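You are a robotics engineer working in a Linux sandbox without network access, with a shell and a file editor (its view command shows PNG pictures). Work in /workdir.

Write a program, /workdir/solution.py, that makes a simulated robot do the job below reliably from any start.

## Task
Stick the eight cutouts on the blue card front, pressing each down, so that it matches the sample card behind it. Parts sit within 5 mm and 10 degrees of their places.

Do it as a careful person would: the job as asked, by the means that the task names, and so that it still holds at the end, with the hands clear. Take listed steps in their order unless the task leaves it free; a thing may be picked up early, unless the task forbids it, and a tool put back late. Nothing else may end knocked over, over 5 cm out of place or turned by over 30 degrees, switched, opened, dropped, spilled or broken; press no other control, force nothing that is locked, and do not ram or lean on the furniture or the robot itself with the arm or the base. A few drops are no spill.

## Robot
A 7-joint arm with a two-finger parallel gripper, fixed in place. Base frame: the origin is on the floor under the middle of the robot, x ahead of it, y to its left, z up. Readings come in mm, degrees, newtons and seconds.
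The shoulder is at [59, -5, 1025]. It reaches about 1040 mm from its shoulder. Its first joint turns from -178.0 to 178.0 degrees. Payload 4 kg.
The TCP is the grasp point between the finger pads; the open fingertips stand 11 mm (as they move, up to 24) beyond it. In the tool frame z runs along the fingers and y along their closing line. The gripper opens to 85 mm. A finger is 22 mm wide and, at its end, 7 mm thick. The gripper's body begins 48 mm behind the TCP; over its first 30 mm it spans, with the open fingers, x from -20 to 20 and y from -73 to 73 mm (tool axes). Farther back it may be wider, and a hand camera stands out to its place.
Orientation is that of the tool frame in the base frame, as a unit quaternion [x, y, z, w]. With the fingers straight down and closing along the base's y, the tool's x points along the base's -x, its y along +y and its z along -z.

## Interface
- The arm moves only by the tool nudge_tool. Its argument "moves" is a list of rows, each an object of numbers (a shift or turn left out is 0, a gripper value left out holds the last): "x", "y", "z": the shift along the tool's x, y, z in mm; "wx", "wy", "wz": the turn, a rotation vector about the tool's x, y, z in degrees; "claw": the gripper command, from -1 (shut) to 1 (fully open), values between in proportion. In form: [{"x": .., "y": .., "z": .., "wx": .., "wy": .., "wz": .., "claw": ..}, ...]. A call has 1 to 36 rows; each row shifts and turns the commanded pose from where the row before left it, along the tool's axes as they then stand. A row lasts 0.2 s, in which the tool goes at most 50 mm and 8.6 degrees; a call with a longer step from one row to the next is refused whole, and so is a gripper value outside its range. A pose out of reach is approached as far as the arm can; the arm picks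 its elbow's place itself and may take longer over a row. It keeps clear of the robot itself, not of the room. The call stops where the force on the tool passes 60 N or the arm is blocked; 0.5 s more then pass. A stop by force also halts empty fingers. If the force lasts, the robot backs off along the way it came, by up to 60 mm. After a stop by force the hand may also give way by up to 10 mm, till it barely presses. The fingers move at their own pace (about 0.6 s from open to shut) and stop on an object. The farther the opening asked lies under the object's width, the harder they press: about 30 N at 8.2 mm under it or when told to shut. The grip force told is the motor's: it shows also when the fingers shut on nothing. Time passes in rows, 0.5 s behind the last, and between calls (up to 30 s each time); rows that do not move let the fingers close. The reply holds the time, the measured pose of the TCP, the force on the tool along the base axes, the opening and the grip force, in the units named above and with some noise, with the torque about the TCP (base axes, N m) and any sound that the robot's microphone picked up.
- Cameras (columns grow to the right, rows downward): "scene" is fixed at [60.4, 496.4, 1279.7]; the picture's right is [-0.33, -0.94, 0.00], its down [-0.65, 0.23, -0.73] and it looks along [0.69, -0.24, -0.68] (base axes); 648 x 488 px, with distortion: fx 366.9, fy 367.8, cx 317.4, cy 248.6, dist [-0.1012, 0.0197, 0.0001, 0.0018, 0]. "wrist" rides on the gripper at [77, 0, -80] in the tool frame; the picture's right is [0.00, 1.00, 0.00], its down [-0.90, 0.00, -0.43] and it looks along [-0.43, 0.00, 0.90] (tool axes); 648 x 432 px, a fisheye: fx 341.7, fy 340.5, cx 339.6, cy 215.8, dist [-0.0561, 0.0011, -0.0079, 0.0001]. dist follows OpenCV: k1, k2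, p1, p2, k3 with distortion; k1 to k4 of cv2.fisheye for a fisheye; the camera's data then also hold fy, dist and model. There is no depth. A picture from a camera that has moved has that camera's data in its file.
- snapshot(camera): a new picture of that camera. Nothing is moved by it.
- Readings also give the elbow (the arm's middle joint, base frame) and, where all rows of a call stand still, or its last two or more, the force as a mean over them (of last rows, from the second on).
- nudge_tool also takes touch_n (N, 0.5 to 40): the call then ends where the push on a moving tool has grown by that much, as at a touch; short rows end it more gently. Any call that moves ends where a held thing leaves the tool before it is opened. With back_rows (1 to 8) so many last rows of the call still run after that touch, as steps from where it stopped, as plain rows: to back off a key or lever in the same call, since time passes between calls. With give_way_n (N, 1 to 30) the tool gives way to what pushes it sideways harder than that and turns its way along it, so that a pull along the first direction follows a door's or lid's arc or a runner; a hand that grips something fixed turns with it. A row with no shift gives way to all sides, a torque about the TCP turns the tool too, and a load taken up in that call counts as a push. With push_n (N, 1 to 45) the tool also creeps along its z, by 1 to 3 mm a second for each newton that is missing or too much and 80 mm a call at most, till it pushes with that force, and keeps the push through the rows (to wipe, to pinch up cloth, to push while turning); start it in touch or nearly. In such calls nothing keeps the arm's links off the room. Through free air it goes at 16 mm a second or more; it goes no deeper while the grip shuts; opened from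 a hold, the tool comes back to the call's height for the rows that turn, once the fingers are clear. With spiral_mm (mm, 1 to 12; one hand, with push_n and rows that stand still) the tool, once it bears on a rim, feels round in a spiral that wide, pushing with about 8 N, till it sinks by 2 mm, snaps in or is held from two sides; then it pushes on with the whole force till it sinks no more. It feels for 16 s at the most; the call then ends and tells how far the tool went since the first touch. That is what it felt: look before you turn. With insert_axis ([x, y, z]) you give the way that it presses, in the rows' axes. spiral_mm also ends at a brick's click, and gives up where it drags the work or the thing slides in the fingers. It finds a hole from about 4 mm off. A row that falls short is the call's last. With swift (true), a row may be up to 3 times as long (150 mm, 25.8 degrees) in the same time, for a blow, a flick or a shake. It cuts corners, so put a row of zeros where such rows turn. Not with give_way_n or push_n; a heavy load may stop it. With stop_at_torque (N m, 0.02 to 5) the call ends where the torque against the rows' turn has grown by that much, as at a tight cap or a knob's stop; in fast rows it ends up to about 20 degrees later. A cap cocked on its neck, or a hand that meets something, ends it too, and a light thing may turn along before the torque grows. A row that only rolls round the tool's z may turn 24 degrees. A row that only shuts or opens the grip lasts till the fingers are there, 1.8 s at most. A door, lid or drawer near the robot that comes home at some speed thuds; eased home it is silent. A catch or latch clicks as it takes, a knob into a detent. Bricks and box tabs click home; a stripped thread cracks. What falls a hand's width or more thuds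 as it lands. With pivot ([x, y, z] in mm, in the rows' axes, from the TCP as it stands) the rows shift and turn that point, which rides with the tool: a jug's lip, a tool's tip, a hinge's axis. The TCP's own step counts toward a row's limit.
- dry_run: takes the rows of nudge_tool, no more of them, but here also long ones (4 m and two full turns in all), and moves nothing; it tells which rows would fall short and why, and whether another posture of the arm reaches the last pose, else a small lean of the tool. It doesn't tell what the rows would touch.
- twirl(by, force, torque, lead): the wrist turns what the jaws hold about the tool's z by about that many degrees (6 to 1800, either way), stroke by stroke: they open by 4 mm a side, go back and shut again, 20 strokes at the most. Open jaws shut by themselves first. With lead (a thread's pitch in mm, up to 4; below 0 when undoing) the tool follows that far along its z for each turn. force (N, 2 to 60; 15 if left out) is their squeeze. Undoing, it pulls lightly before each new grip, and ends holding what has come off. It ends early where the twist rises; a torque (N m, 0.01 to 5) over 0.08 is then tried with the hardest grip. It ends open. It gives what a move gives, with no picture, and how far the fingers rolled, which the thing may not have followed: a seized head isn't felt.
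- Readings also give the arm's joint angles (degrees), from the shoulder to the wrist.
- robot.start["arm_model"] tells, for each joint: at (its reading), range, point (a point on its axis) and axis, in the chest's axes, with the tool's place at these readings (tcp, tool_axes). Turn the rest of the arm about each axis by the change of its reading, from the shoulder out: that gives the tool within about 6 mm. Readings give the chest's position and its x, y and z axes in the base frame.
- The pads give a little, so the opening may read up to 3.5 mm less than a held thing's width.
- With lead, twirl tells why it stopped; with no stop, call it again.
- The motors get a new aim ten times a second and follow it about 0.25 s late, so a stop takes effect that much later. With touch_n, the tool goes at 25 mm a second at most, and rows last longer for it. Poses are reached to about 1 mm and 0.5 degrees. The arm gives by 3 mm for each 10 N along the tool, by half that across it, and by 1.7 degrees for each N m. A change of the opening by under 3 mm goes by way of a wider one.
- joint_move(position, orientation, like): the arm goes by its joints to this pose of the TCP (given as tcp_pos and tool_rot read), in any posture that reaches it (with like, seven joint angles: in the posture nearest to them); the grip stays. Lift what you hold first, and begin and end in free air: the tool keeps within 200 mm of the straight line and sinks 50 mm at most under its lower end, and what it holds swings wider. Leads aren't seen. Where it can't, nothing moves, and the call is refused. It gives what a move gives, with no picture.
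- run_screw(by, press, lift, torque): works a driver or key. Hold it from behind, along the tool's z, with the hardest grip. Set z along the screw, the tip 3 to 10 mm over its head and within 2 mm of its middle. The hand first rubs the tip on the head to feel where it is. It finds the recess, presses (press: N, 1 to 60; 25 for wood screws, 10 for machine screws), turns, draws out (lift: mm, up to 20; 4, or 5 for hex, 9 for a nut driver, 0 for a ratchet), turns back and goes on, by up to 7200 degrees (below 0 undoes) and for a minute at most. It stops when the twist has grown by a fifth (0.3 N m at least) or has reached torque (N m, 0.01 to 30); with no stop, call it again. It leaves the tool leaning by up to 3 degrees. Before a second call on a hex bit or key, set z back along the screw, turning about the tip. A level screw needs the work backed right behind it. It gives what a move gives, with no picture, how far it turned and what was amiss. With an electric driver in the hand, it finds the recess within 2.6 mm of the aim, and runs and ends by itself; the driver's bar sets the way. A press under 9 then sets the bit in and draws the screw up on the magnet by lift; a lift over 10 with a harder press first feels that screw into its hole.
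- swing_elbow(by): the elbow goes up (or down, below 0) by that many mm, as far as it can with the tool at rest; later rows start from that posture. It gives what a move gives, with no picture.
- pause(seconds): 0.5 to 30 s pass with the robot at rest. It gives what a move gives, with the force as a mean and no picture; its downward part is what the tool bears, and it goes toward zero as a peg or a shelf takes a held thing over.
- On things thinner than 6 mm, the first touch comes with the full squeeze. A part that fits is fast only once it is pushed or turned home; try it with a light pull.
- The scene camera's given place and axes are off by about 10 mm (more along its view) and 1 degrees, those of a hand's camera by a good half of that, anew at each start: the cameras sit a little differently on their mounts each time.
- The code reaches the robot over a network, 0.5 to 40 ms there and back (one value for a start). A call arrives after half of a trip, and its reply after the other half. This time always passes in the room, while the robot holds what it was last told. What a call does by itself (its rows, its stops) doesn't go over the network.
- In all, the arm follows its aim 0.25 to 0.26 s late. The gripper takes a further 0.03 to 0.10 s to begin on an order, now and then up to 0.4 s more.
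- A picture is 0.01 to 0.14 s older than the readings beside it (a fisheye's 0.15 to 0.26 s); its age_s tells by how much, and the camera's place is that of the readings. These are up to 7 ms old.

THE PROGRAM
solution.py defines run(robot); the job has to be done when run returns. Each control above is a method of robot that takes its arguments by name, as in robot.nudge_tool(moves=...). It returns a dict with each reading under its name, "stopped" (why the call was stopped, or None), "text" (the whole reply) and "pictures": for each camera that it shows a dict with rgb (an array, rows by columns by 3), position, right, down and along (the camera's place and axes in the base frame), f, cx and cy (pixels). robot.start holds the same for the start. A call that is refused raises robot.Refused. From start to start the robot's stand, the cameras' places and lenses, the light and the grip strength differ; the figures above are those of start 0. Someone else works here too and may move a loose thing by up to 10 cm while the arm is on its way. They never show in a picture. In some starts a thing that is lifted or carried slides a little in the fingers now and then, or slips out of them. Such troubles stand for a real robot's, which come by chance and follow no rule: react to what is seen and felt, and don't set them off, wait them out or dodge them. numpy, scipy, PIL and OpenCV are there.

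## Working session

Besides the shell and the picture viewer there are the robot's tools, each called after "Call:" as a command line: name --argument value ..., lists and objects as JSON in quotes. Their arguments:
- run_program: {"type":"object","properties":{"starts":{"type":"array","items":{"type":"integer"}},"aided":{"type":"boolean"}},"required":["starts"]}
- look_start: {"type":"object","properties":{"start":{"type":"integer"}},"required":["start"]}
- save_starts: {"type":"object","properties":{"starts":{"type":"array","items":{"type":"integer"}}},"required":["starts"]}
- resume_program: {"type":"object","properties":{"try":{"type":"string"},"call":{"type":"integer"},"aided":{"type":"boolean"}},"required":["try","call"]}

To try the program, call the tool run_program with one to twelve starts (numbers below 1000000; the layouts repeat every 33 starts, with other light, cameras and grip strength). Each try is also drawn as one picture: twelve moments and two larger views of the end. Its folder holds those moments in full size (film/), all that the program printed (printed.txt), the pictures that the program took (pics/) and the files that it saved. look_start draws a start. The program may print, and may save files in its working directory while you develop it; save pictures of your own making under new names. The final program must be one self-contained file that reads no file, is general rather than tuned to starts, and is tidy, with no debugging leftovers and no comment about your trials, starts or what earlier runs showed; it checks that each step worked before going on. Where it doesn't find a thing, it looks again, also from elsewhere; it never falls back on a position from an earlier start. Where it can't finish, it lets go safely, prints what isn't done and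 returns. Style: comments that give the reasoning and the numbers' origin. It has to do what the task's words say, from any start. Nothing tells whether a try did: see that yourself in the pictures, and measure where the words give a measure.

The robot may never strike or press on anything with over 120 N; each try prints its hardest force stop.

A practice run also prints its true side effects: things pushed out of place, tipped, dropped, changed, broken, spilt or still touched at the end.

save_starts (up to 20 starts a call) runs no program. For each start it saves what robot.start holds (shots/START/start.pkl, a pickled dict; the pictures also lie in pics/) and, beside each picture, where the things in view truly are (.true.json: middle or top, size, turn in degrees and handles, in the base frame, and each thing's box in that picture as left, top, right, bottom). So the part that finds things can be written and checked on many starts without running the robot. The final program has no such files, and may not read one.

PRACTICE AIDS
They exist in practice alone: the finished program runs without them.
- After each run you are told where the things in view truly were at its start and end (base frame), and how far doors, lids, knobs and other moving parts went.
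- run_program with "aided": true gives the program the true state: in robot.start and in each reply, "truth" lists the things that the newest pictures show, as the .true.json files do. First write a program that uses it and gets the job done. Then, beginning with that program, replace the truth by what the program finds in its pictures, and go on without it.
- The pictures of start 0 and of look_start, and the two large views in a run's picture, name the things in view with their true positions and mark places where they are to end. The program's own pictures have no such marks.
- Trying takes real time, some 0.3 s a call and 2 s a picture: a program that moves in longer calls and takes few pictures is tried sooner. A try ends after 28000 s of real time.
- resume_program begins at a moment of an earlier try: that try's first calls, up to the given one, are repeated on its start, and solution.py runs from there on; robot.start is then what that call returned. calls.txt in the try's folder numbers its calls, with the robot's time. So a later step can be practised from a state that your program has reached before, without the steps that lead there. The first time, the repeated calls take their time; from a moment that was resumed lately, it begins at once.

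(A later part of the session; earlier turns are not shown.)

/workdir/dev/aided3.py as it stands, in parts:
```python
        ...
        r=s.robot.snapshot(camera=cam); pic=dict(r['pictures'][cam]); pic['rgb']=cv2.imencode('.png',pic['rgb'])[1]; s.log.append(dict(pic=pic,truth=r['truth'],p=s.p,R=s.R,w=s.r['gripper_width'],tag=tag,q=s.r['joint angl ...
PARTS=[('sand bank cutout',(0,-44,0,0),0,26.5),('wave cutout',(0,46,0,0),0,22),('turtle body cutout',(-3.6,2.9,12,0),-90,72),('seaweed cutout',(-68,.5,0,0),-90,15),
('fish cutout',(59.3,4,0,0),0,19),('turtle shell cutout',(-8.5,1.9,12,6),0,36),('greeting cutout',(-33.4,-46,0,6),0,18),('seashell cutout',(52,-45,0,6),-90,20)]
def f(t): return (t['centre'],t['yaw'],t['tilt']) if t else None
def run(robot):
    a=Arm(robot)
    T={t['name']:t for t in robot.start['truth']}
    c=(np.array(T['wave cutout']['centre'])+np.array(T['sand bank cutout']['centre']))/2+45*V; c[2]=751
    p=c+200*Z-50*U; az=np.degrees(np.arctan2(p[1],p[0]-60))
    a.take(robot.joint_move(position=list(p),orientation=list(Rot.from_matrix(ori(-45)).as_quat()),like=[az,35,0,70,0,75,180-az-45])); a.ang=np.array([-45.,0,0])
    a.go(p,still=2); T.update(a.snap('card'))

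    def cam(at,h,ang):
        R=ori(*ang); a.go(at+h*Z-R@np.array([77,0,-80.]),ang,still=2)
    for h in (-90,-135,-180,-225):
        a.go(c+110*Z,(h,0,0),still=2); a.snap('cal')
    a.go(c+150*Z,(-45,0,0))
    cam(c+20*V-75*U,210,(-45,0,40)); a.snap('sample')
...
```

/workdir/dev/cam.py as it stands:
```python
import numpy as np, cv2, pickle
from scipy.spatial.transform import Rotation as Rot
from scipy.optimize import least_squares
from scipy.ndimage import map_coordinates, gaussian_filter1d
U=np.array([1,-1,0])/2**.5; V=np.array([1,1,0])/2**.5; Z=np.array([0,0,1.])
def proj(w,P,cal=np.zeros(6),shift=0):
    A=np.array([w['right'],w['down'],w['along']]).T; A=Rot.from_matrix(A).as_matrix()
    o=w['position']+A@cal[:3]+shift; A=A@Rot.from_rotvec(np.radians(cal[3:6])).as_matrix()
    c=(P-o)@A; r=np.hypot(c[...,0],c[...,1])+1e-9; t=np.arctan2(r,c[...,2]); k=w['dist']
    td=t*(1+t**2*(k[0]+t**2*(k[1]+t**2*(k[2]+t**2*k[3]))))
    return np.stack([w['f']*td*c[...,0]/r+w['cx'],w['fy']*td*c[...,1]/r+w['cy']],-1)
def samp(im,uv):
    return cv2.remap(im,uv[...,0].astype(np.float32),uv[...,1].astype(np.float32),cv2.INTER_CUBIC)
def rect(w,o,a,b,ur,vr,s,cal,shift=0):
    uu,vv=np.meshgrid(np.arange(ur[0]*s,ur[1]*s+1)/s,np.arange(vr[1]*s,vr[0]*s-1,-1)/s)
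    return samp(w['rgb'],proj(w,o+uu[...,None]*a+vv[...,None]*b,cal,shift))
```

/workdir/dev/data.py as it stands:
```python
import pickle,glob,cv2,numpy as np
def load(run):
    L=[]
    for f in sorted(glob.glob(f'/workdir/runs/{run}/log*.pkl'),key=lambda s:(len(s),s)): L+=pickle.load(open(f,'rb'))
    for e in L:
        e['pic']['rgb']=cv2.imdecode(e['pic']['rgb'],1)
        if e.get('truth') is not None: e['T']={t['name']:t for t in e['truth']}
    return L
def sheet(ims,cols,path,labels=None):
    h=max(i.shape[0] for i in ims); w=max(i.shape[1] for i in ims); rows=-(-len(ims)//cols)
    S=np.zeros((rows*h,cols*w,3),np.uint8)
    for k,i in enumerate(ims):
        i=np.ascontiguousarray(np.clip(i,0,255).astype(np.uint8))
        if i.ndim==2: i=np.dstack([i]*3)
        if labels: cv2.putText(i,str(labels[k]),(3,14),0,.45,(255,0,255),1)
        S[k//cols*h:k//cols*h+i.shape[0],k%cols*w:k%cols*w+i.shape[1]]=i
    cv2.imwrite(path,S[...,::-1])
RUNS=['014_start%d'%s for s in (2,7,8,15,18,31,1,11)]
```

View /workdir/pics/a.png

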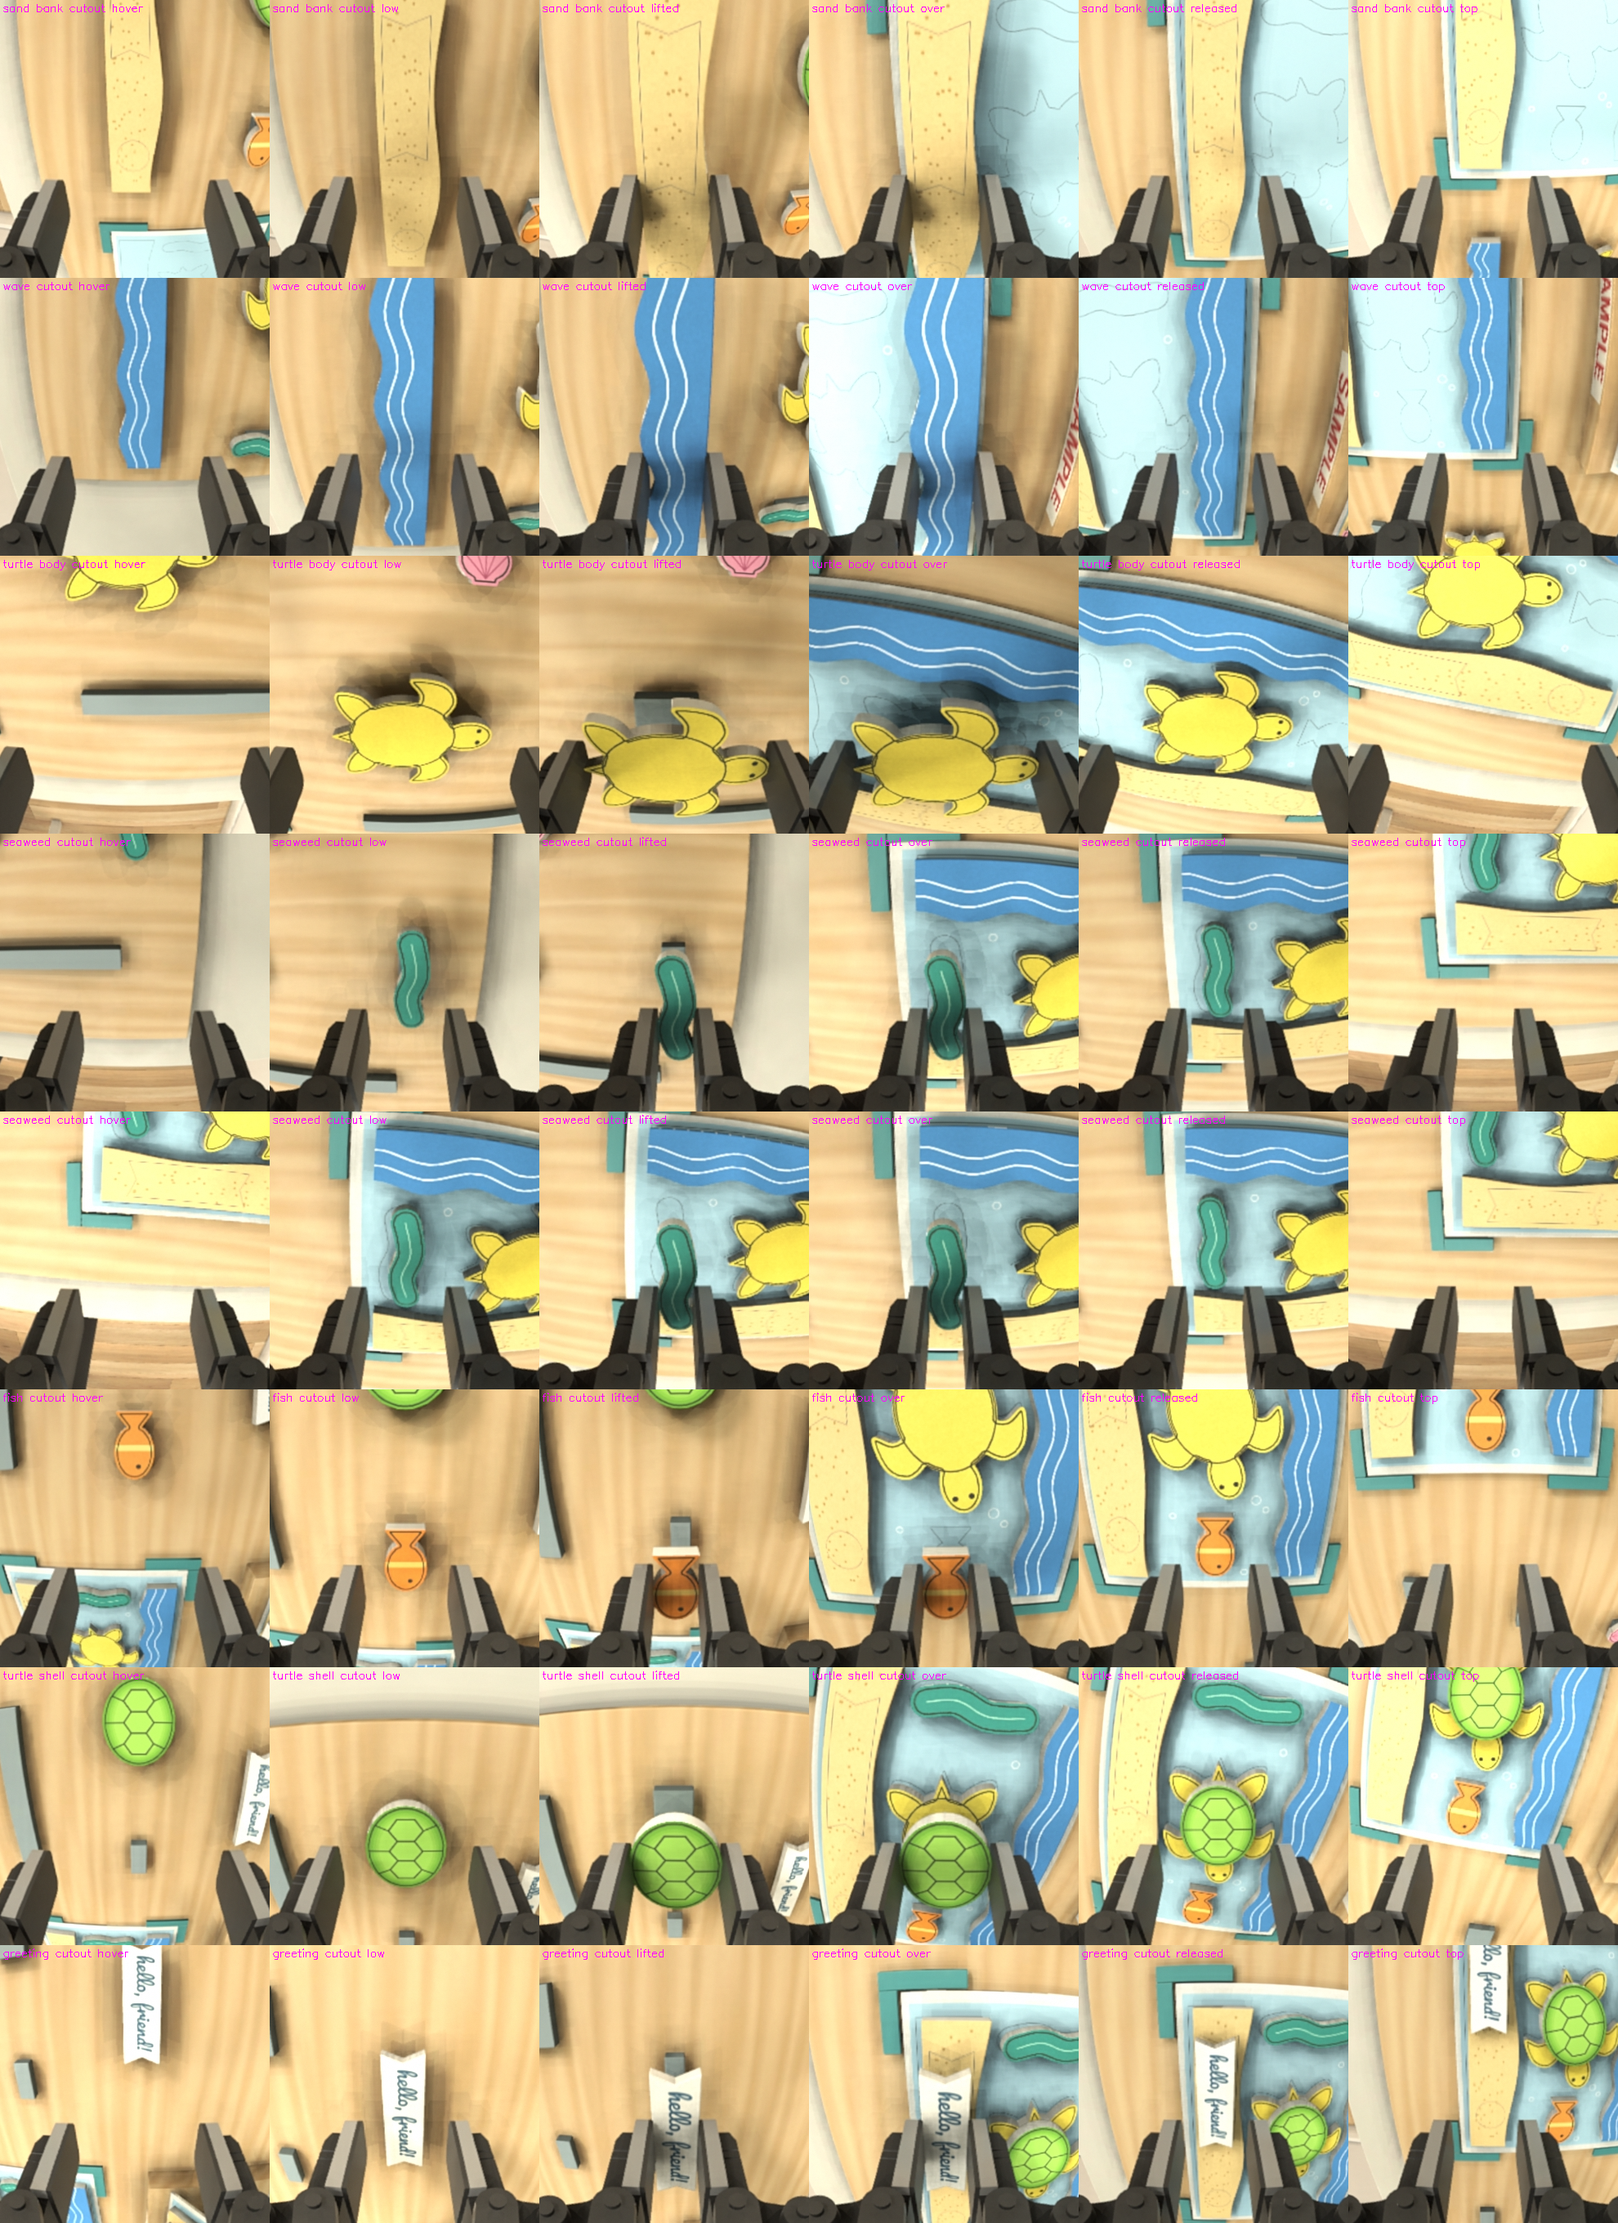

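View /workdir/pics/b.png

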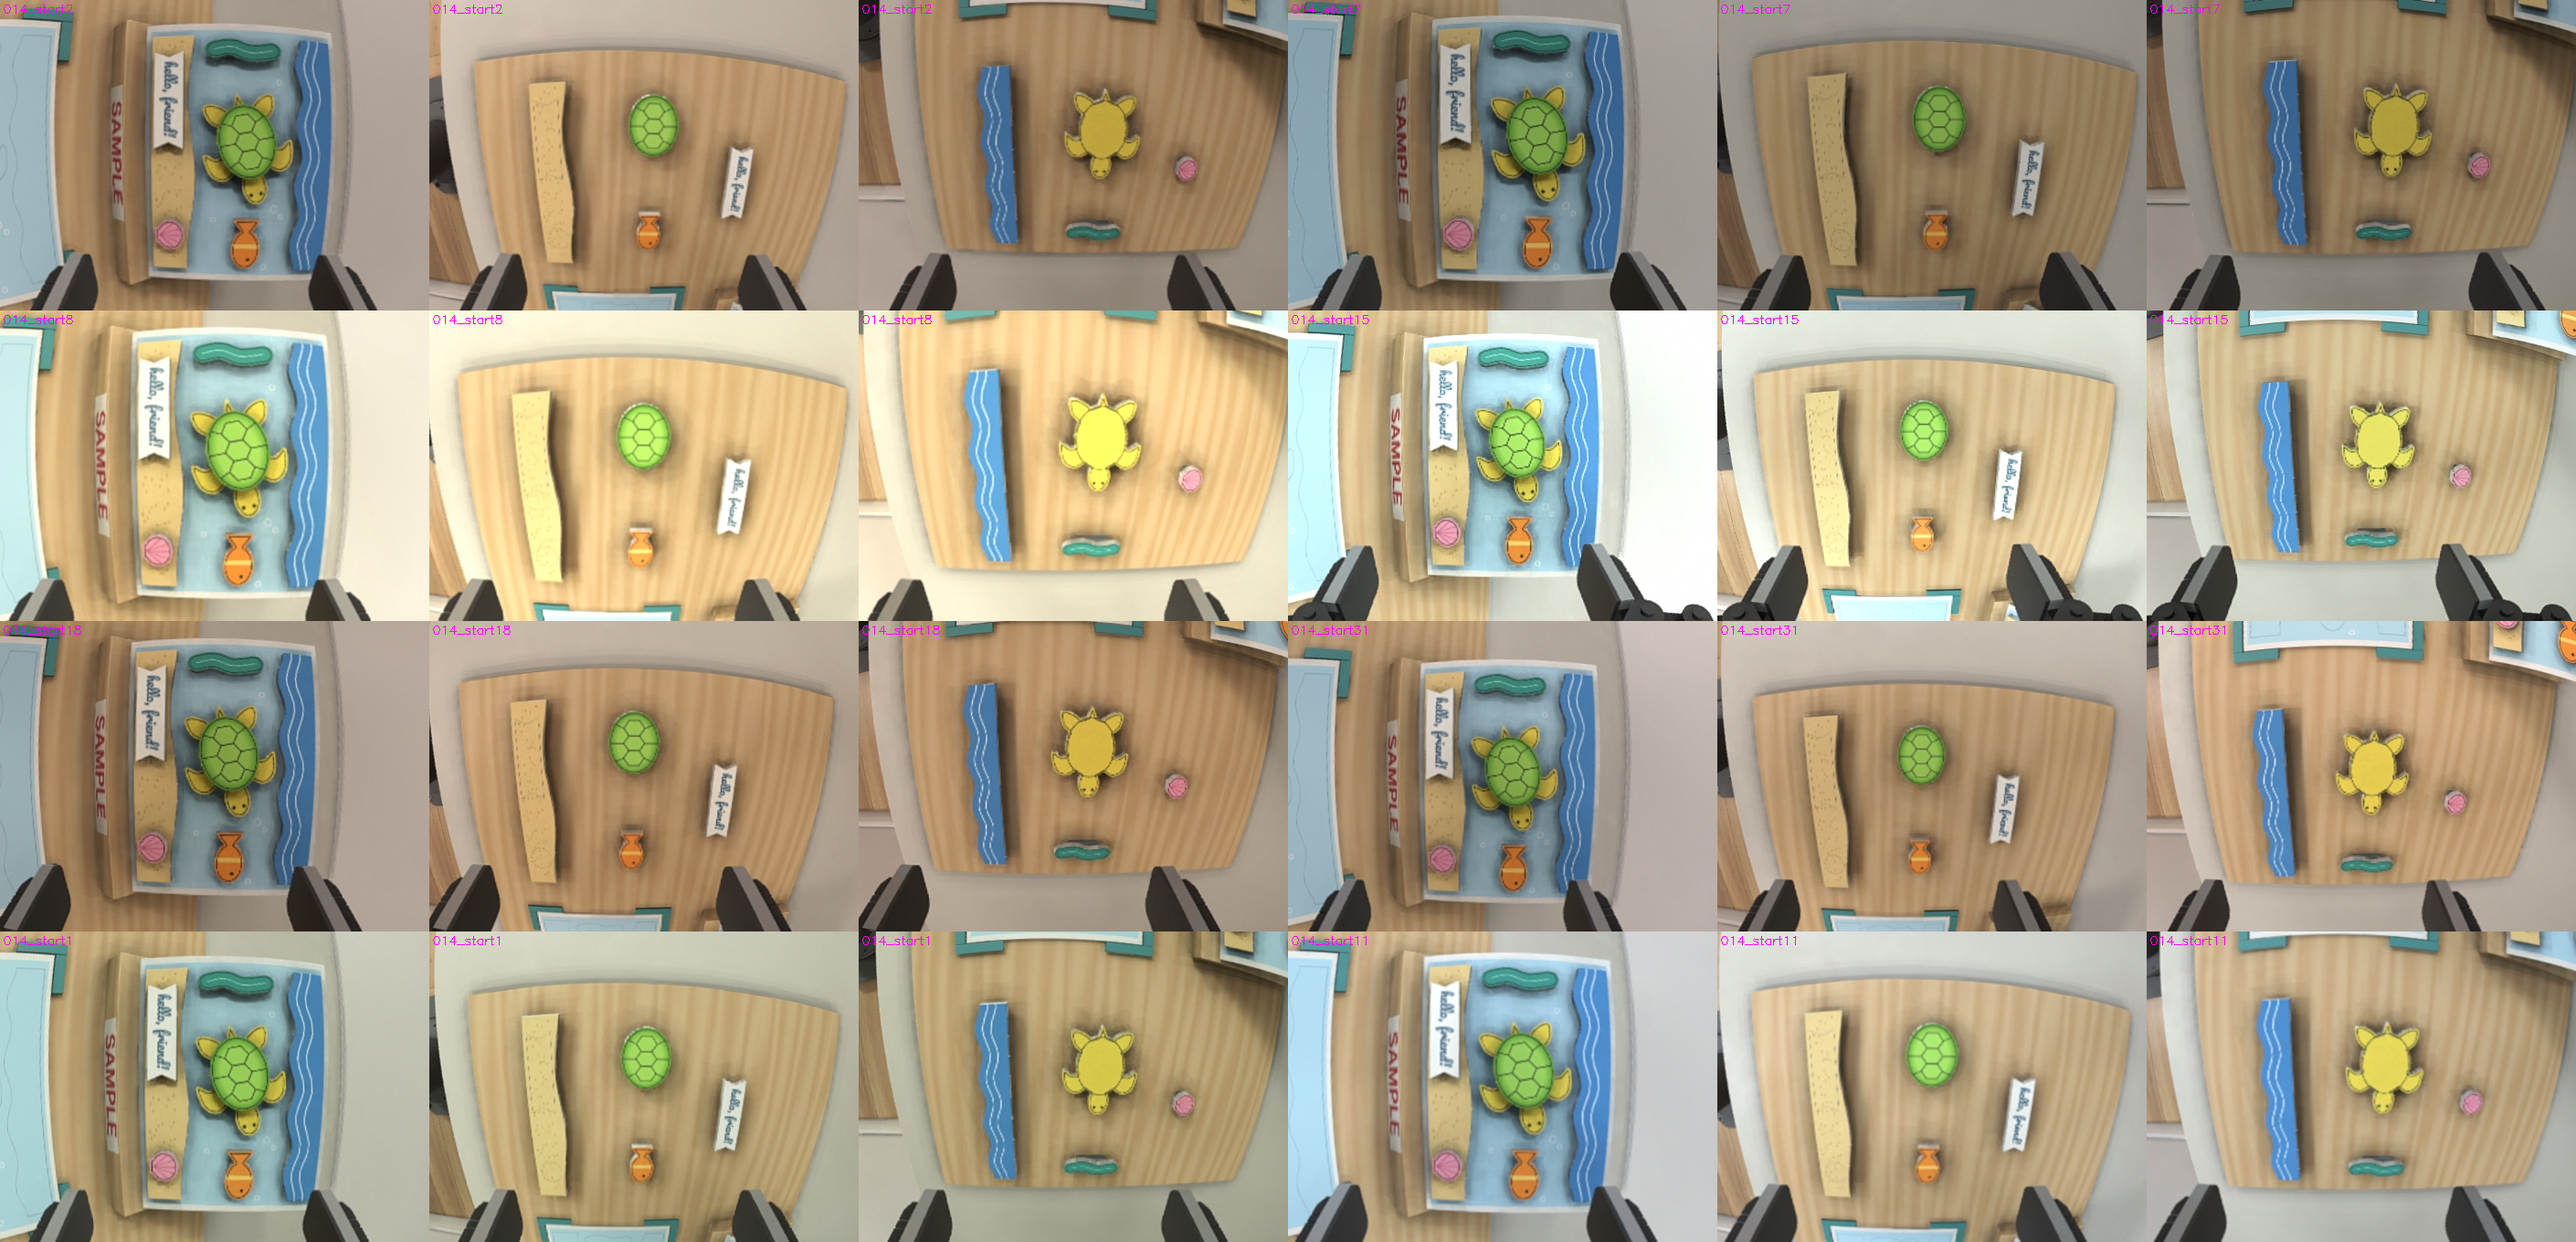

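```bash
cd /workdir; cat > dev/col.py <<'E'
import sys; sys.path.insert(0,'/workdir/dev')
from data import *
from cam import *
np.set_printoptions(precision=2,suppress=True,linewidth=200)
pos={'sand':(-215,-45),'wave':(215,-45),'body':(190,35),'weed':(280,35),'fish':(-170,30),'shell':(-260,30),'greet':(-215,100),'sea':(215,110)}
size={'sand':(60,8),'wave':(60,7),'body':(12,10),'weed':(3,14),'fish':(7,4),'shell':(14,10),'greet':(24,7),'sea':(5,5)}
out={}
for r in RUNS:
    L=load(r); T={}
    for e in L[:10]: T.update(e['T'])
    c=np.array(T['blue card front']['centre']); c[2]=751
    def med(i,u,v,z,su,sv,q=50):
        w=L[i]['pic']; return np.percentile(rect(w,c+z*Z,U,V,(u-su,u+su),(v-sv,v+sv),1,np.zeros(6)).reshape(-1,3),q,axis=0)
    d={k:med(7 if u<0 else 8,u,v,11,*size[k],q=70 if k=='greet' else 50) for k,(u,v) in pos.items()}
    d['woodL']=med(7,-140,0,-2,15,80); d['woodR']=med(8,240,80,-2,40,10)
    d['card']=med(0,0,0,0,70,50); d['wood0']=med(0,0,-90,-2,100,10); d['card2']=med(2,0,0,0,70,50); d['wood2']=med(2,0,85,-2,100,10);d['table']=med(8,345,40,-11,10,80)
    out[r]=d
for k in d:
    print(k.ljust(6),' '.join(str(out[r][k].astype(int)).ljust(14) for r in RUNS))
print()
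lc=lambda c:np.log(c[[0,2]]/c[1])
for k in d:
    print(k.ljust(6),' '.join(str(lc(out[r][k])-lc(out[r]['wood0'])+lc(np.array([200,165,115.]))).ljust(14) for r in RUNS))
E
python dev/col.py
```

```text
sand   [221 184 124]  [172 149 101]  [255 245 163]  [253 239 172]  [211 173 114]  [205 173 119]  [220 203 136]  [235 214 156] 
wave   [ 78 106 148]  [ 62  98 142]  [104 176 228]  [ 86 155 215]  [ 72 118 161]  [ 80 134 188]  [ 78 132 175]  [ 81 146 211] 
body   [189 163  61]  [174 156  60]  [255 255 102]  [233 229 103]  [213 181  67]  [231 203  81]  [213 200  75]  [229 216  91] 
weed   [54 97 83]     [47 99 90]     [ 91 182 154]  [192 169 127]  [ 71 110  86]  [ 71 131 118]  [ 63 136 117]  [ 68 146 137] 
fish   [211 122  56]  [145 100  55]  [255 191  89]  [220 179 105]  [201 114  51]  [159 105  56]  [215 142  59]  [226 144  64] 
shell  [148 187  83]  [112 148  66]  [201 254 110]  [161 220 102]  [140 177  76]  [128 168  75]  [161 213  95]  [169 228 111] 
greet  [218 208 194]  [172 170 162]  [255 255 252]  [237 242 239]  [211 198 184]  [196 188 182]  [217 223 209]  [233 238 238] 
sea    [145  98 101]  [121  97  74]  [244 175 180]  [193 170 126]  [168 115 105]  [168 126 104]  [195 132 141]  [213 142 167] 
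woodL  [168 134  95]  [132 109  79]  [243 201 140]  [233 207 158]  [169 133  92]  [173 139 102]  [171 147 103]  [179 154 118] 
woodR  [151 119  83]  [142 116  83]  [243 201 136]  [208 183 139]  [177 140  98]  [190 155 114]  [172 147 101]  [188 162 124] 
card   [150 172 179]  [142 170 182]  [243 255 255]  [222 255 255]  [180 204 209]  [173 202 213]  [168 207 209]  [173 214 234] 
wood0  [173 139  99]  [160 134  98]  [255 231 165]  [249 225 174]  [205 163 118]  [199 163 124]  [192 166 119]  [200 175 139] 
card2  [156 179 187]  [133 159 171]  [219 253 251]  [213 254 255]  [181 205 211]  [181 211 222]  [164 201 204]  [168 208 227] 
wood2  [162 129  93]  [136 114  86]  [224 187 133]  [219 193 149]  [188 150 108]  [184 151 114]  [171 149 107]  [178 155 122] 
table  [149 138 125]  [133 129 120]  [234 225 196]  [200 204 191]  [168 155 139]  [178 169 158]  [162 163 144]  [179 181 175] 

sand   [ 0.16 -0.42]  [ 0.16 -0.44]  [ 0.13 -0.43]  [ 0.15 -0.43]  [ 0.16 -0.46]  [ 0.16 -0.46]  [ 0.13 -0.43]  [ 0.15 -0.45] 
wave   [-0.33  0.31]  [-0.44  0.32]  [-0.43  0.23]  [-0.5   0.22]  [-0.53  0.27]  [-0.52  0.25]  [-0.48  0.25]  [-0.53  0.24] 
body   [ 0.12 -1.  ]  [ 0.12 -1.  ]  [ 0.09 -0.94]  [ 0.11 -0.9 ]  [ 0.13 -1.03]  [ 0.12 -1.01]  [ 0.11 -1.01]  [ 0.12 -1.  ] 
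weed   [-0.61 -0.18]  [-0.73 -0.14]  [-0.6  -0.19]  [ 0.22 -0.39]  [-0.47 -0.28]  [-0.62 -0.19]  [-0.72 -0.18]  [-0.71 -0.19] 
fish   [ 0.52 -0.8 ]  [ 0.39 -0.65]  [ 0.38 -0.79]  [ 0.3  -0.64]  [ 0.53 -0.84]  [ 0.41 -0.72]  [ 0.46 -0.91]  [ 0.51 -0.94] 
shell  [-0.26 -0.83]  [-0.26 -0.86]  [-0.14 -0.86]  [-0.22 -0.87]  [-0.27 -0.88]  [-0.28 -0.89]  [-0.23 -0.84]  [-0.24 -0.85] 
greet  [ 0.02 -0.09]  [ 0.03 -0.1 ]  [ 0.09 -0.04]  [ 0.07 -0.11]  [ 0.02 -0.12]  [ 0.04 -0.12]  [ 0.02 -0.09]  [ 0.04 -0.13] 
sea    [0.37 0.01]    [ 0.24 -0.32]  [0.43 0.  ]    [ 0.22 -0.4 ]  [ 0.34 -0.13]  [ 0.28 -0.28]  [0.44 0.04]    [0.46 0.03]   
woodL  [ 0.2  -0.37]  [ 0.21 -0.37]  [ 0.28 -0.39]  [ 0.21 -0.37]  [ 0.2  -0.41]  [ 0.21 -0.4 ]  [ 0.2  -0.38]  [ 0.21 -0.4 ] 
woodR  [ 0.21 -0.38]  [ 0.22 -0.38]  [ 0.28 -0.42]  [ 0.22 -0.38]  [ 0.2  -0.39]  [ 0.2  -0.39]  [ 0.2 -0.4]    [ 0.21 -0.4 ] 
card   [-0.16  0.02]  [-0.16  0.02]  [ 0.05 -0.02]  [-0.05 -0.1 ]  [-0.16 -0.01]  [-0.16 -0.03]  [-0.16 -0.02]  [-0.15 -0.04] 
wood0  [ 0.19 -0.36]  [ 0.19 -0.36]  [ 0.19 -0.36]  [ 0.19 -0.36]  [ 0.19 -0.36]  [ 0.19 -0.36]  [ 0.19 -0.36]  [ 0.19 -0.36] 
card2  [-0.16  0.02]  [-0.16  0.02]  [-0.05 -0.03]  [-0.09 -0.1 ]  [-0.16 -0.01]  [-0.16 -0.04]  [-0.16 -0.01]  [-0.15 -0.04] 
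wood2  [ 0.2  -0.35]  [ 0.19 -0.33]  [ 0.27 -0.37]  [ 0.22 -0.36]  [ 0.19 -0.37]  [ 0.19 -0.37]  [ 0.18 -0.36]  [ 0.2  -0.37] 
table  [ 0.05 -0.12]  [ 0.05 -0.12]  [ 0.13 -0.16]  [ 0.07 -0.17]  [ 0.04 -0.15]  [ 0.04 -0.15]  [ 0.04 -0.15]  [ 0.05 -0.16] 
```

```bash
cd /workdir; cat > dev/vis.py <<'E'
import cv2
import numpy as np
from scipy.ndimage import gaussian_filter1d
from scipy.optimize import least_squares
from scipy.spatial.transform import Rotation

UP = np.array([0, 0, 1.])
THICK = 6.

def frame(x=0, y=0, z=0, rx=0, ry=0, rz=0):
    pose = np.eye(4)
    pose[:3, :3] = Rotation.from_rotvec([rx, ry, rz], degrees=True).as_matrix()
    pose[:3, 3] = x, y, z
    return pose

def put(pose, points):
    points = np.asarray(points, float)
    return points @ pose[:3, :points.shape[-1]].T + pose[:3, 3]

def yaw(pose):
    return np.degrees(np.arctan2(pose[1, 0], pose[0, 0]))
inv = np.linalg.inv

def mirrored(half):
    return half + [(x, -y) for x, y in half[::-1] if y]

def wavy(level, height, period, phase):
    return [(x, level + height * np.cos(2 * np.pi * (x - phase) / period)) for x in range(78, -79, -3)]

class Shape:
    def __init__(self, name, colour, corners, white=False):
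        self.name, self.colour, self.white = name, np.array(colour, np.float32), white
        self.corners = np.array(corners, float)
        loop = np.vstack([self.corners, self.corners[:1]])
        run = np.r_[0, np.cumsum(np.linalg.norm(np.diff(loop, axis=0), axis=1))]
        at = np.linspace(0, run[-1], int(min(160, run[-1] / 1.2)), endpoint=False)
        walk = lambda s: np.stack([np.interp(s % run[-1], run, c) for c in loop.T], -1)
        self.rim = walk(at)
        along = walk(at + .8) - walk(at - .8)
        self.normals = along[:, ::-1] * [1, -1] / np.linalg.norm(along, axis=1)[:, None]
        self.radius = np.linalg.norm(self.corners, axis=1).max()
        grid = np.random.default_rng(0).uniform(self.corners.min(0), self.corners.max(0), (400, 2))
        self.inner = np.array([p for p in grid if cv2.pointPolygonTest(self.corners.astype(np.float32), p, True) > 2])

def box(x, y): return [(x, -y), (x, y), (-x, y), (-x, -y)]
CARD = Shape('card', (180, 212, 210), box(89, 63.5))
PARTS = dict(
 sand=Shape('sand bank', (240, 206, 133), [(-78, -14), (78, -14)] + wavy(11.5, 2.5, 104, 16.5)),
 wave=Shape('wave', (88, 145, 186), [(78, 12), (-78, 12)] + wavy(-10, 2, 39, 0)[::-1]),
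 body=Shape('turtle body', (245, 217, 80), mirrored([(35.8,0),(35.1,2.8),(33.8,4.4),(31.5,6.2),(27.2,7.6),(23.4,7.8),(17.4,6.8),(14.2,11.1),(17.4,16.4),(17.8,18.1),(17.4,20.7),(16.2,23.1),(14.3,25.1),(12.6,26.2),(10.2,27.2),(2.6,28.6),(0,28.4),(-1.2,27.8),(-1.2,26.9),(-0.4,25.3),(1.6,23.2),(2.7,21.2),(2.8,19.2),(1.7,17.6),(-5,18.4),(-11.8,17.5),(-16.4,16.2),(-20.3,20.3),(-22.9,21.4),(-26.8,22.5),(-30.9,22.3),(-32,20.2),(-31.3,15.4),(-28.8,10.8),(-26.2,7.5),(-28,3.2),(-35.8,0)])),
 weed=Shape('seaweed', (72, 146, 122), [(0,24.2),(-3.6,22.7),(-5.2,20.3),(-5.2,15.9),(-4.2,11),(-3.2,6.5),(-4.5,1),(-6.6,-4),(-7.6,-9),(-6.5,-16),(-4.4,-21.7),(0,-24.2),(4.5,-22.1),(5.9,-19.6),(5,-13.4),(4.1,-9),(5.4,-3.3),(7.2,0.7),(7.6,7),(6.8,14),(5.5,20.3),(3.1,23.2)]),
 fish=Shape('fish', (245, 146, 58), mirrored([(17.1,0),(15.9,3.4),(14.3,5.6),(11.7,7.3),(7.3,9.1),(2.7,9.4),(-2.6,8.4),(-5.9,6.6),(-9.5,3.4),(-17,8.4),(-17,0)])),
 shell=Shape('turtle shell', (166, 214, 91), [(23*np.cos(a), 18*np.sin(a)) for a in np.radians(range(0,360,10))]),
 greet=Shape('greeting', (240, 233, 210), [(31,-9),(27,0),(31,9),(-31,9),(-27,0),(-31,-9)], white=True),
 sea=Shape('seashell', (228, 146, 149), [(-y, x) for x, y in mirrored([(9.2,0),(8.7,3.5),(6.9,6.7),(3.5,9.2),(0,9.9),(-2.8,9.3),(-5.1,8),(-7.6,5),(-9.2,4.3)])]))

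def tip(opening):
    return 24.15 - 57 + np.sqrt(57 ** 2 - ((opening - 12) / 2) ** 2)

class View:
    def __init__(self, picture, tool=None, opening=None):
        self.lens, self.tool, self.opening = picture, tool, opening
        self.rgb = np.asarray(picture['rgb'], np.float32)
        self.pose = frame(*picture['position'])
        self.pose[:3, :3] = Rotation.from_matrix(np.array([picture[k] for k in ('right', 'down', 'along')]).T).as_matrix()

    def project(self, points, pose=None):
        pose = self.pose if pose is None else pose
        lens, k = self.lens, self.lens['dist']
        ray = (points - pose[:3, 3]) @ pose[:3, :3]
        aside = np.hypot(ray[..., 0], ray[..., 1]) + 1e-9
        angle = np.minimum(np.arctan2(aside, ray[..., 2]), 1.1)
        if lens.get('model') == 'fisheye':
            radius = angle * np.polyval([*k[::-1], 1], angle ** 2)
        else:
            radius = np.tan(angle) * np.polyval([k[1], k[0], 1], np.tan(angle) ** 2)
        return ray[..., :2] * (radius / aside)[..., None] * [lens['f'], lens['fy']] + [lens['cx'], lens['cy']]

    def sees(self, points):
        pixel = self.project(points)
        size = np.array(self.rgb.shape[1::-1])
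        seen = ((pixel > 1) & (pixel < size - 2)).all(-1)
        if self.tool is None:
            return seen
        seen &= np.linalg.norm(pixel - [self.lens['cx'], self.lens['cy']], axis=-1) < 320
        eye = put(inv(self.tool), self.pose[:3, 3])
        ray = put(inv(self.tool), points) - eye
        end, half = tip(self.opening) + 1, self.opening / 2
        fall = np.maximum(-ray[..., 0], 1e-6)
        enter = (eye[0] - 12) / fall
        leave = np.minimum(np.minimum((eye[0] + 12) / fall, 1), (end - eye[2]) / np.maximum(ray[..., 2], 1e-6))
        above = end - eye[2] - enter * ray[..., 2]
        hidden = (enter < leave) & (abs(eye[1] + leave * ray[..., 1]) > half - 1) & (abs(eye[1] + enter * ray[..., 1]) < half + 12 + 1.5 * above)
        return seen & ~hidden

    def colours(self, points):
        pixel = self.project(points).astype(np.float32)
        flat = pixel.reshape(len(pixel), -1, 2)
        return cv2.remap(self.rgb, flat, None, cv2.INTER_CUBIC, borderMode=cv2.BORDER_REPLICATE).reshape(*pixel.shape[:-1], 3)

DARK = .35
def find_edges(shape, view, pose, span):
    rim = np.c_[shape.rim, np.zeros(len(shape.rim))]
    normals = np.c_[shape.normals, rim[:, 2]]
    if shape.white:
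        rim[((put(inv(pose), view.pose[:3, 3]) - rim) * normals).sum(1) > 0, 2] = -THICK
    along = np.cross(UP, normals)
    steps = np.arange(-span - 1, span + 1.01, .2)
    lines = rim[:, None] + steps[:, None] * normals[:, None]
    seen = view.sees(put(pose, rim - normals)) & view.sees(put(pose, rim + 1.5 * normals))
    inner = put(pose, shape.inner); inner = inner[view.sees(inner)]
    if len(inner) < 10:
        return rim[:0], rim[:0,:2], rim[:0,:2], 0
    own = np.median(view.colours(inner), axis=0); level = np.linalg.norm(own); own /= level
    colours = sum(view.colours(put(pose, lines + s * along[:, None])) for s in (-.5, 0, .5)) / 3 / level
    bright = colours @ own
    unlike = np.linalg.norm(colours - bright[..., None] * own, axis=-1) - DARK * bright
    rise = gaussian_filter1d(unlike, 2, axis=1, order=1) * 5
    rise *= np.exp(-(steps / span) ** 2 / 2)
    best = rise[:, 2:-2].argmax(1) + 2
    before, peak, after = (rise[np.arange(len(rim)), best + i] for i in (-1, 0, 1))
    good = seen & (peak > .012) & (peak > before) & (peak > after)
    offset = steps[best] + .1 * (before - after) / np.minimum(before - 2 * peak + after, -1e-9)
    pixel = view.project(put(pose, rim + offset[:, None] * normals))
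    across = (view.project(put(pose, rim + .1 * along)) - view.project(put(pose, rim)))[:, ::-1] * [1, -1]
    across /= ((view.project(put(pose, rim + normals)) - view.project(put(pose, rim))) * across).sum(1)[:, None]
    return rim[good], pixel[good], across[good], seen.sum()

def misfit(view, pose, edges, camera=None):
    rim, pixel, across, _ = edges
    return ((pixel - view.project(put(pose, rim), camera)) * across).sum(1)

def refine(shape, views, guess, slack, spans=(4, 2.5, 1.5)):
    slack = np.r_[slack, .05]
    x = np.zeros(7)
    for span in spans:
        pose = guess @ frame(*x[:6])
        edges = [find_edges(shape, view, pose, span) for view in views]
        def errors(x):
            pose = guess @ frame(*x[:6])
            return np.concatenate([misfit(v, pose, e) - x[6] for v, e in zip(views, edges)])
        for _ in range(4):
            weight = 1 / np.sqrt(1 + (errors(x) / (span / 5)) ** 2)
            x = least_squares(lambda x: np.r_[errors(x) * weight, x / slack], x, max_nfev=3, method='lm').x
    return guess @ frame(*x[:6]), (abs(errors(x)) < .6).sum() / max(1, sum(e[3] for e in edges)), x[6]
E
cat > dev/t1.py <<'E'
import sys,time; sys.path.insert(0,'/workdir/dev')
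from data import *
from vis import *
np.set_printoptions(precision=2,suppress=True,linewidth=200)
POS={'sand':(-215,-45),'wave':(215,-45),'body':(190,35),'weed':(280,35),'fish':(-170,30),'shell':(-260,30),'greet':(-215,100),'sea':(215,110)}
def mk(e):
    tool=frame(*e['p']); tool[:3,:3]=e['R']; return View(e['pic'],tool,e['w'])
def origin(L):
    T={}
    for e in L[:9]: T.update(e['T'])
    c=np.mean([np.array(T[PARTS[k].name+' cutout']['centre'])-put(frame(rz=-45),POS[k]) for k in POS],0); c[2]=751
    return frame(*c,rz=-45)
if __name__=='__main__':
  out={}
  for r in RUNS:
    L=load(r); C=origin(L); vs=[mk(L[i]) for i in (0,1,2,3,4,9)]
    for mode in ('tcp','cam'):
        vs=[mk(L[i]) for i in (0,1,2,3,4,9)]
        m0=inv(vs[0].tool)@vs[0].pose
        base=[v.tool@m0 if mode=='tcp' else v.pose.copy() for v in vs]
        x=np.zeros(11)
        for span in (12,6,3,2):
            card=C@frame(*x[:3],rz=x[3])
            for v,b in zip(vs,base): v.pose=b@frame(*x[4:10])
            ed=[find_edges(CARD,v,card,span) for v in vs]
            def res(x): return [misfit(v,C@frame(*x[:3],rz=x[3]),e,b@frame(*x[4:10]))-x[10] for v,e,b in zip(vs,ed,base)]
            x=least_squares(lambda x:np.r_[np.concatenate(res(x)),x[2]*20],x,loss='soft_l1',f_scale=.3).x
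        print(r,mode,x,np.array([np.median(abs(q)) for q in res(x)]),[len(e[0]) for e in ed])
        if mode=='tcp': out[r]=m0@frame(*x[4:10]); print('   ',out[r][:3,3],m0[:3,3])
  pickle.dump(out,open('/workdir/dev/mounts.pkl','wb'))
E
python dev/t1.py
```

```text
014_start2 tcp [ 0.29  0.12 -0.   -0.35 -4.99 -0.1   3.62 -0.92 -0.36 -0.08  0.08] [0.15 0.16 0.19 0.11 0.2  0.11] [160, 160, 157, 160, 160, 91]
    [ 76.26  -4.67 -77.65] [ 77.72   0.32 -80.96]
014_start2 cam [-0.75  0.22 -0.    0.06 -4.75 -1.19  3.27 -0.92 -0.38 -0.47  0.04] [0.2  0.06 0.14 0.17 0.16 0.05] [160, 160, 157, 160, 160, 93]
014_start7 tcp [ 0.08  0.09  0.    0.11 -5.69  2.75 13.72 -0.24 -0.16  0.13  0.03] [0.22 0.1  0.09 0.18 0.11 0.03] [160, 155, 156, 158, 160, 91]
    [ 69.25  -5.81 -69.54] [ 77.63  -0.1  -80.74]
014_start7 cam [-0.52  0.23 -0.    0.33 -6.24  2.38 13.41 -0.24 -0.02 -0.13 -0.  ] [0.2  0.07 0.09 0.1  0.08 0.06] [160, 155, 156, 158, 160, 91]
014_start8 tcp [ 0.14  0.11 -0.    0.63  0.63 -1.69 15.6  -0.32  0.04 -0.36  0.38] [0.11 0.13 0.18 0.11 0.17 0.05] [160, 159, 160, 158, 160, 93]
    [ 72.54   0.46 -65.66] [ 77.72  -0.2  -80.46]
014_start8 cam [-0.86  0.48 -0.    0.47  0.68 -2.62 15.16 -0.33  0.09 -0.21  0.42] [0.1  0.1  0.14 0.11 0.15 0.09] [160, 159, 160, 158, 160, 94]
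014_start15 tcp [ 0.18  0.11  0.    0.53 -0.1  10.04 -8.4  -0.24  0.66  0.11  0.49] [0.2  0.11 0.3  0.12 0.16 0.09] [160, 159, 147, 160, 160, 88]
    [ 73.99  -0.46 -90.82] [ 79.46  -0.38 -78.93]
014_start15 cam [ 0.58 -0.63 -0.    0.42 -0.04  9.9  -8.   -0.3   0.52  0.13  0.52] [0.24 0.11 0.24 0.17 0.13 0.19] [160, 159, 146, 160, 160, 87]
014_start18 tcp [ 0.13  0.15  0.    0.3   2.7   4.42  4.92 -0.15  0.8  -0.29  0.12] [0.16 0.09 0.17 0.06 0.08 0.05] [160, 159, 155, 160, 160, 90]
    [ 70.83   3.74 -77.92] [ 76.94   1.03 -80.46]
014_start18 cam [-0.16  1.39 -0.    0.34  3.7   4.01  5.4  -0.17  0.84 -0.33  0.01] [0.15 0.04 0.1  0.1  0.11 0.07] [160, 159, 156, 160, 160, 89]
014_start31 tcp [-0.1   0.18  0.    0.41  4.5  -2.47 -9.32  0.38  0.52 -0.26  0.  ] [0.23 0.16 0.23 0.12 0.14 0.05] [160, 160, 153, 160, 160, 92]
    [ 83.81   4.87 -87.8 ] [ 77.58   0.37 -80.45]
014_start31 cam [-0.62  0.72  0.    0.45  4.4  -2.58 -9.45  0.43  0.62 -0.16 -0.04] [0.21 0.13 0.19 0.19 0.12 0.07] [160, 160, 154, 160, 160, 92]
014_start1 tcp [ 0.05  0.33  0.    0.76 -4.92 -2.51  2.61 -0.67  0.43 -0.97  0.03] [0.23 0.19 0.1  0.14 0.11 0.18] [160, 160, 158, 160, 160, 90]
    [ 77.97  -4.24 -77.14] [ 76.85   0.68 -80.58]
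014_start1 cam [-0.08  1.25  0.    0.07 -4.14 -2.61  2.97 -0.72  0.43 -0.37 -0.05] [0.18 0.09 0.12 0.07 0.1  0.12] [160, 160, 159, 160, 160, 90]
014_start11 tcp [ 0.15  0.5   0.    1.63  0.64  2.69  7.82  0.13  0.31 -1.89  0.06] [0.18 0.44 0.17 0.11 0.13 0.3 ] [160, 160, 155, 160, 160, 91]
    [ 71.68  -0.16 -74.82] [ 77.47  -0.81 -80.73]
014_start11 cam [-0.42  0.1   0.    1.27  0.04  1.91  7.29  0.08  0.33 -1.57  0.09] [0.15 0.27 0.12 0.08 0.1  0.24] [160, 160, 155, 160, 160, 92]
```

```bash
cd /workdir; sed -i 's/for i in (0,1,2,3,4,9)/for i in (0,1,2,3,4,5,6,7,9)/' dev/t1.py; python dev/t1.py
```

```text
014_start2 tcp [ 0.29  0.14 -0.    0.03 -4.97  0.46  3.4  -0.79 -0.33 -0.5   0.12] [0.21 0.16 0.22 0.12 0.2  0.14 0.16 0.26 0.17] [160, 160, 157, 160, 160, 74, 56, 160, 92]
    [ 75.85  -4.66 -78.09] [ 77.72   0.32 -80.96]
014_start2 cam [-0.77  0.23  0.04  0.13 -4.67 -0.52  2.63 -0.77 -0.39 -0.58  0.2 ] [0.29 0.09 0.11 0.15 0.14 0.14 0.18 0.26 0.07] [160, 160, 156, 160, 160, 76, 57, 160, 93]
014_start7 tcp [ 0.09  0.05 -0.01  0.06 -5.56  3.15 13.74 -0.14 -0.2   0.17  0.03] [0.23 0.12 0.1  0.18 0.1  0.08 0.15 0.32 0.08] [160, 155, 156, 158, 160, 62, 54, 160, 91]
    [ 68.88  -5.67 -69.7 ] [ 77.63  -0.1  -80.74]
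014_start7 cam [-0.48  0.17  0.01 -0.02 -5.98  2.97 12.7  -0.1  -0.13  0.2   0.23] [0.27 0.07 0.14 0.1  0.09 0.07 0.1  0.26 0.12] [160, 155, 155, 158, 160, 64, 54, 160, 91]
014_start8 tcp [ 0.17 -0.01 -0.01 -0.05  0.94 -1.24 16.13 -0.22 -0.09  0.28  0.2 ] [0.19 0.07 0.21 0.15 0.2  0.15 0.08 0.17 0.09] [160, 159, 160, 158, 160, 59, 53, 160, 93]
    [ 71.91   0.78 -65.36] [ 77.72  -0.2  -80.46]
014_start8 cam [-0.84  0.4  -0.01  0.07  0.9  -2.37 15.54 -0.27  0.01  0.15  0.29] [0.13 0.06 0.17 0.08 0.17 0.18 0.09 0.17 0.15] [160, 159, 160, 158, 160, 60, 54, 160, 94]
014_start15 tcp [ 0.26  0.04 -0.01  0.03  0.19  9.83 -7.77 -0.28  0.56  0.58  0.28] [0.22 0.16 0.28 0.12 0.18 0.38 0.11 0.2  0.13] [160, 159, 147, 160, 160, 72, 56, 115, 87]
    [ 73.92  -0.17 -90.17] [ 79.46  -0.38 -78.93]
014_start15 cam [ 0.64 -0.66  0.    0.13  0.19  9.8  -7.73 -0.32  0.45  0.39  0.41] [0.23 0.13 0.22 0.19 0.14 0.34 0.11 0.22 0.17] [160, 159, 146, 160, 160, 72, 56, 116, 87]
014_start18 tcp [ 0.14  0.11 -0.    0.02  2.88  4.76  5.02 -0.07  0.73 -0.04  0.08] [0.21 0.08 0.2  0.06 0.1  0.11 0.16 0.22 0.09] [160, 159, 155, 160, 160, 57, 53, 160, 90]
    [ 70.48   3.91 -77.97] [ 76.94   1.03 -80.46]
014_start18 cam [-0.18  1.38  0.22  0.03  3.87  4.5   4.42 -0.11  0.76 -0.04  0.27] [0.23 0.08 0.12 0.1  0.08 0.08 0.15 0.26 0.12] [160, 159, 153, 160, 160, 57, 54, 160, 89]
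014_start31 tcp [-0.02  0.12 -0.01  0.09  4.8  -2.18 -9.49  0.44  0.44  0.02  0.04] [0.28 0.09 0.26 0.12 0.14 0.17 0.13 0.2  0.07] [160, 160, 153, 160, 160, 75, 59, 160, 92]
    [ 83.63   5.17 -88.08] [ 77.58   0.37 -80.45]
014_start31 cam [ -0.62   0.69   0.     0.15   4.75  -2.6  -10.34   0.41   0.53   0.09   0.19] [0.24 0.11 0.21 0.22 0.15 0.28 0.08 0.19 0.16] [160, 160, 154, 160, 160, 75, 59, 160, 92]
014_start1 tcp [ 0.14  0.25  0.   -0.03 -4.39 -2.1   2.33 -0.57  0.24 -0.22  0.11] [0.35 0.16 0.12 0.13 0.12 0.07 0.04 0.28 0.09] [160, 160, 158, 160, 160, 75, 56, 160, 91]
    [ 77.73  -3.71 -77.56] [ 76.85   0.68 -80.58]
014_start1 cam [-0.06  1.26  0.02  0.03 -3.93 -2.16  2.21 -0.62  0.37 -0.35  0.16] [0.22 0.13 0.11 0.06 0.12 0.29 0.08 0.28 0.11] [160, 160, 158, 160, 160, 75, 56, 160, 90]
014_start11 tcp [ 0.31  0.26 -0.    0.07  1.2   3.    7.73  0.18  0.05 -0.38  0.1 ] [0.22 0.72 0.16 0.11 0.19 0.23 0.08 0.26 0.2 ] [160, 160, 155, 160, 160, 60, 54, 160, 91]
    [ 71.44   0.4  -75.04] [ 77.47  -0.81 -80.73]
014_start11 cam [-0.29 -0.08 -0.01  0.09  0.48  2.23  7.16  0.14  0.14 -0.45  0.14] [0.19 0.49 0.11 0.11 0.15 0.12 0.07 0.27 0.13] [160, 160, 154, 160, 160, 62, 54, 160, 92]
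```

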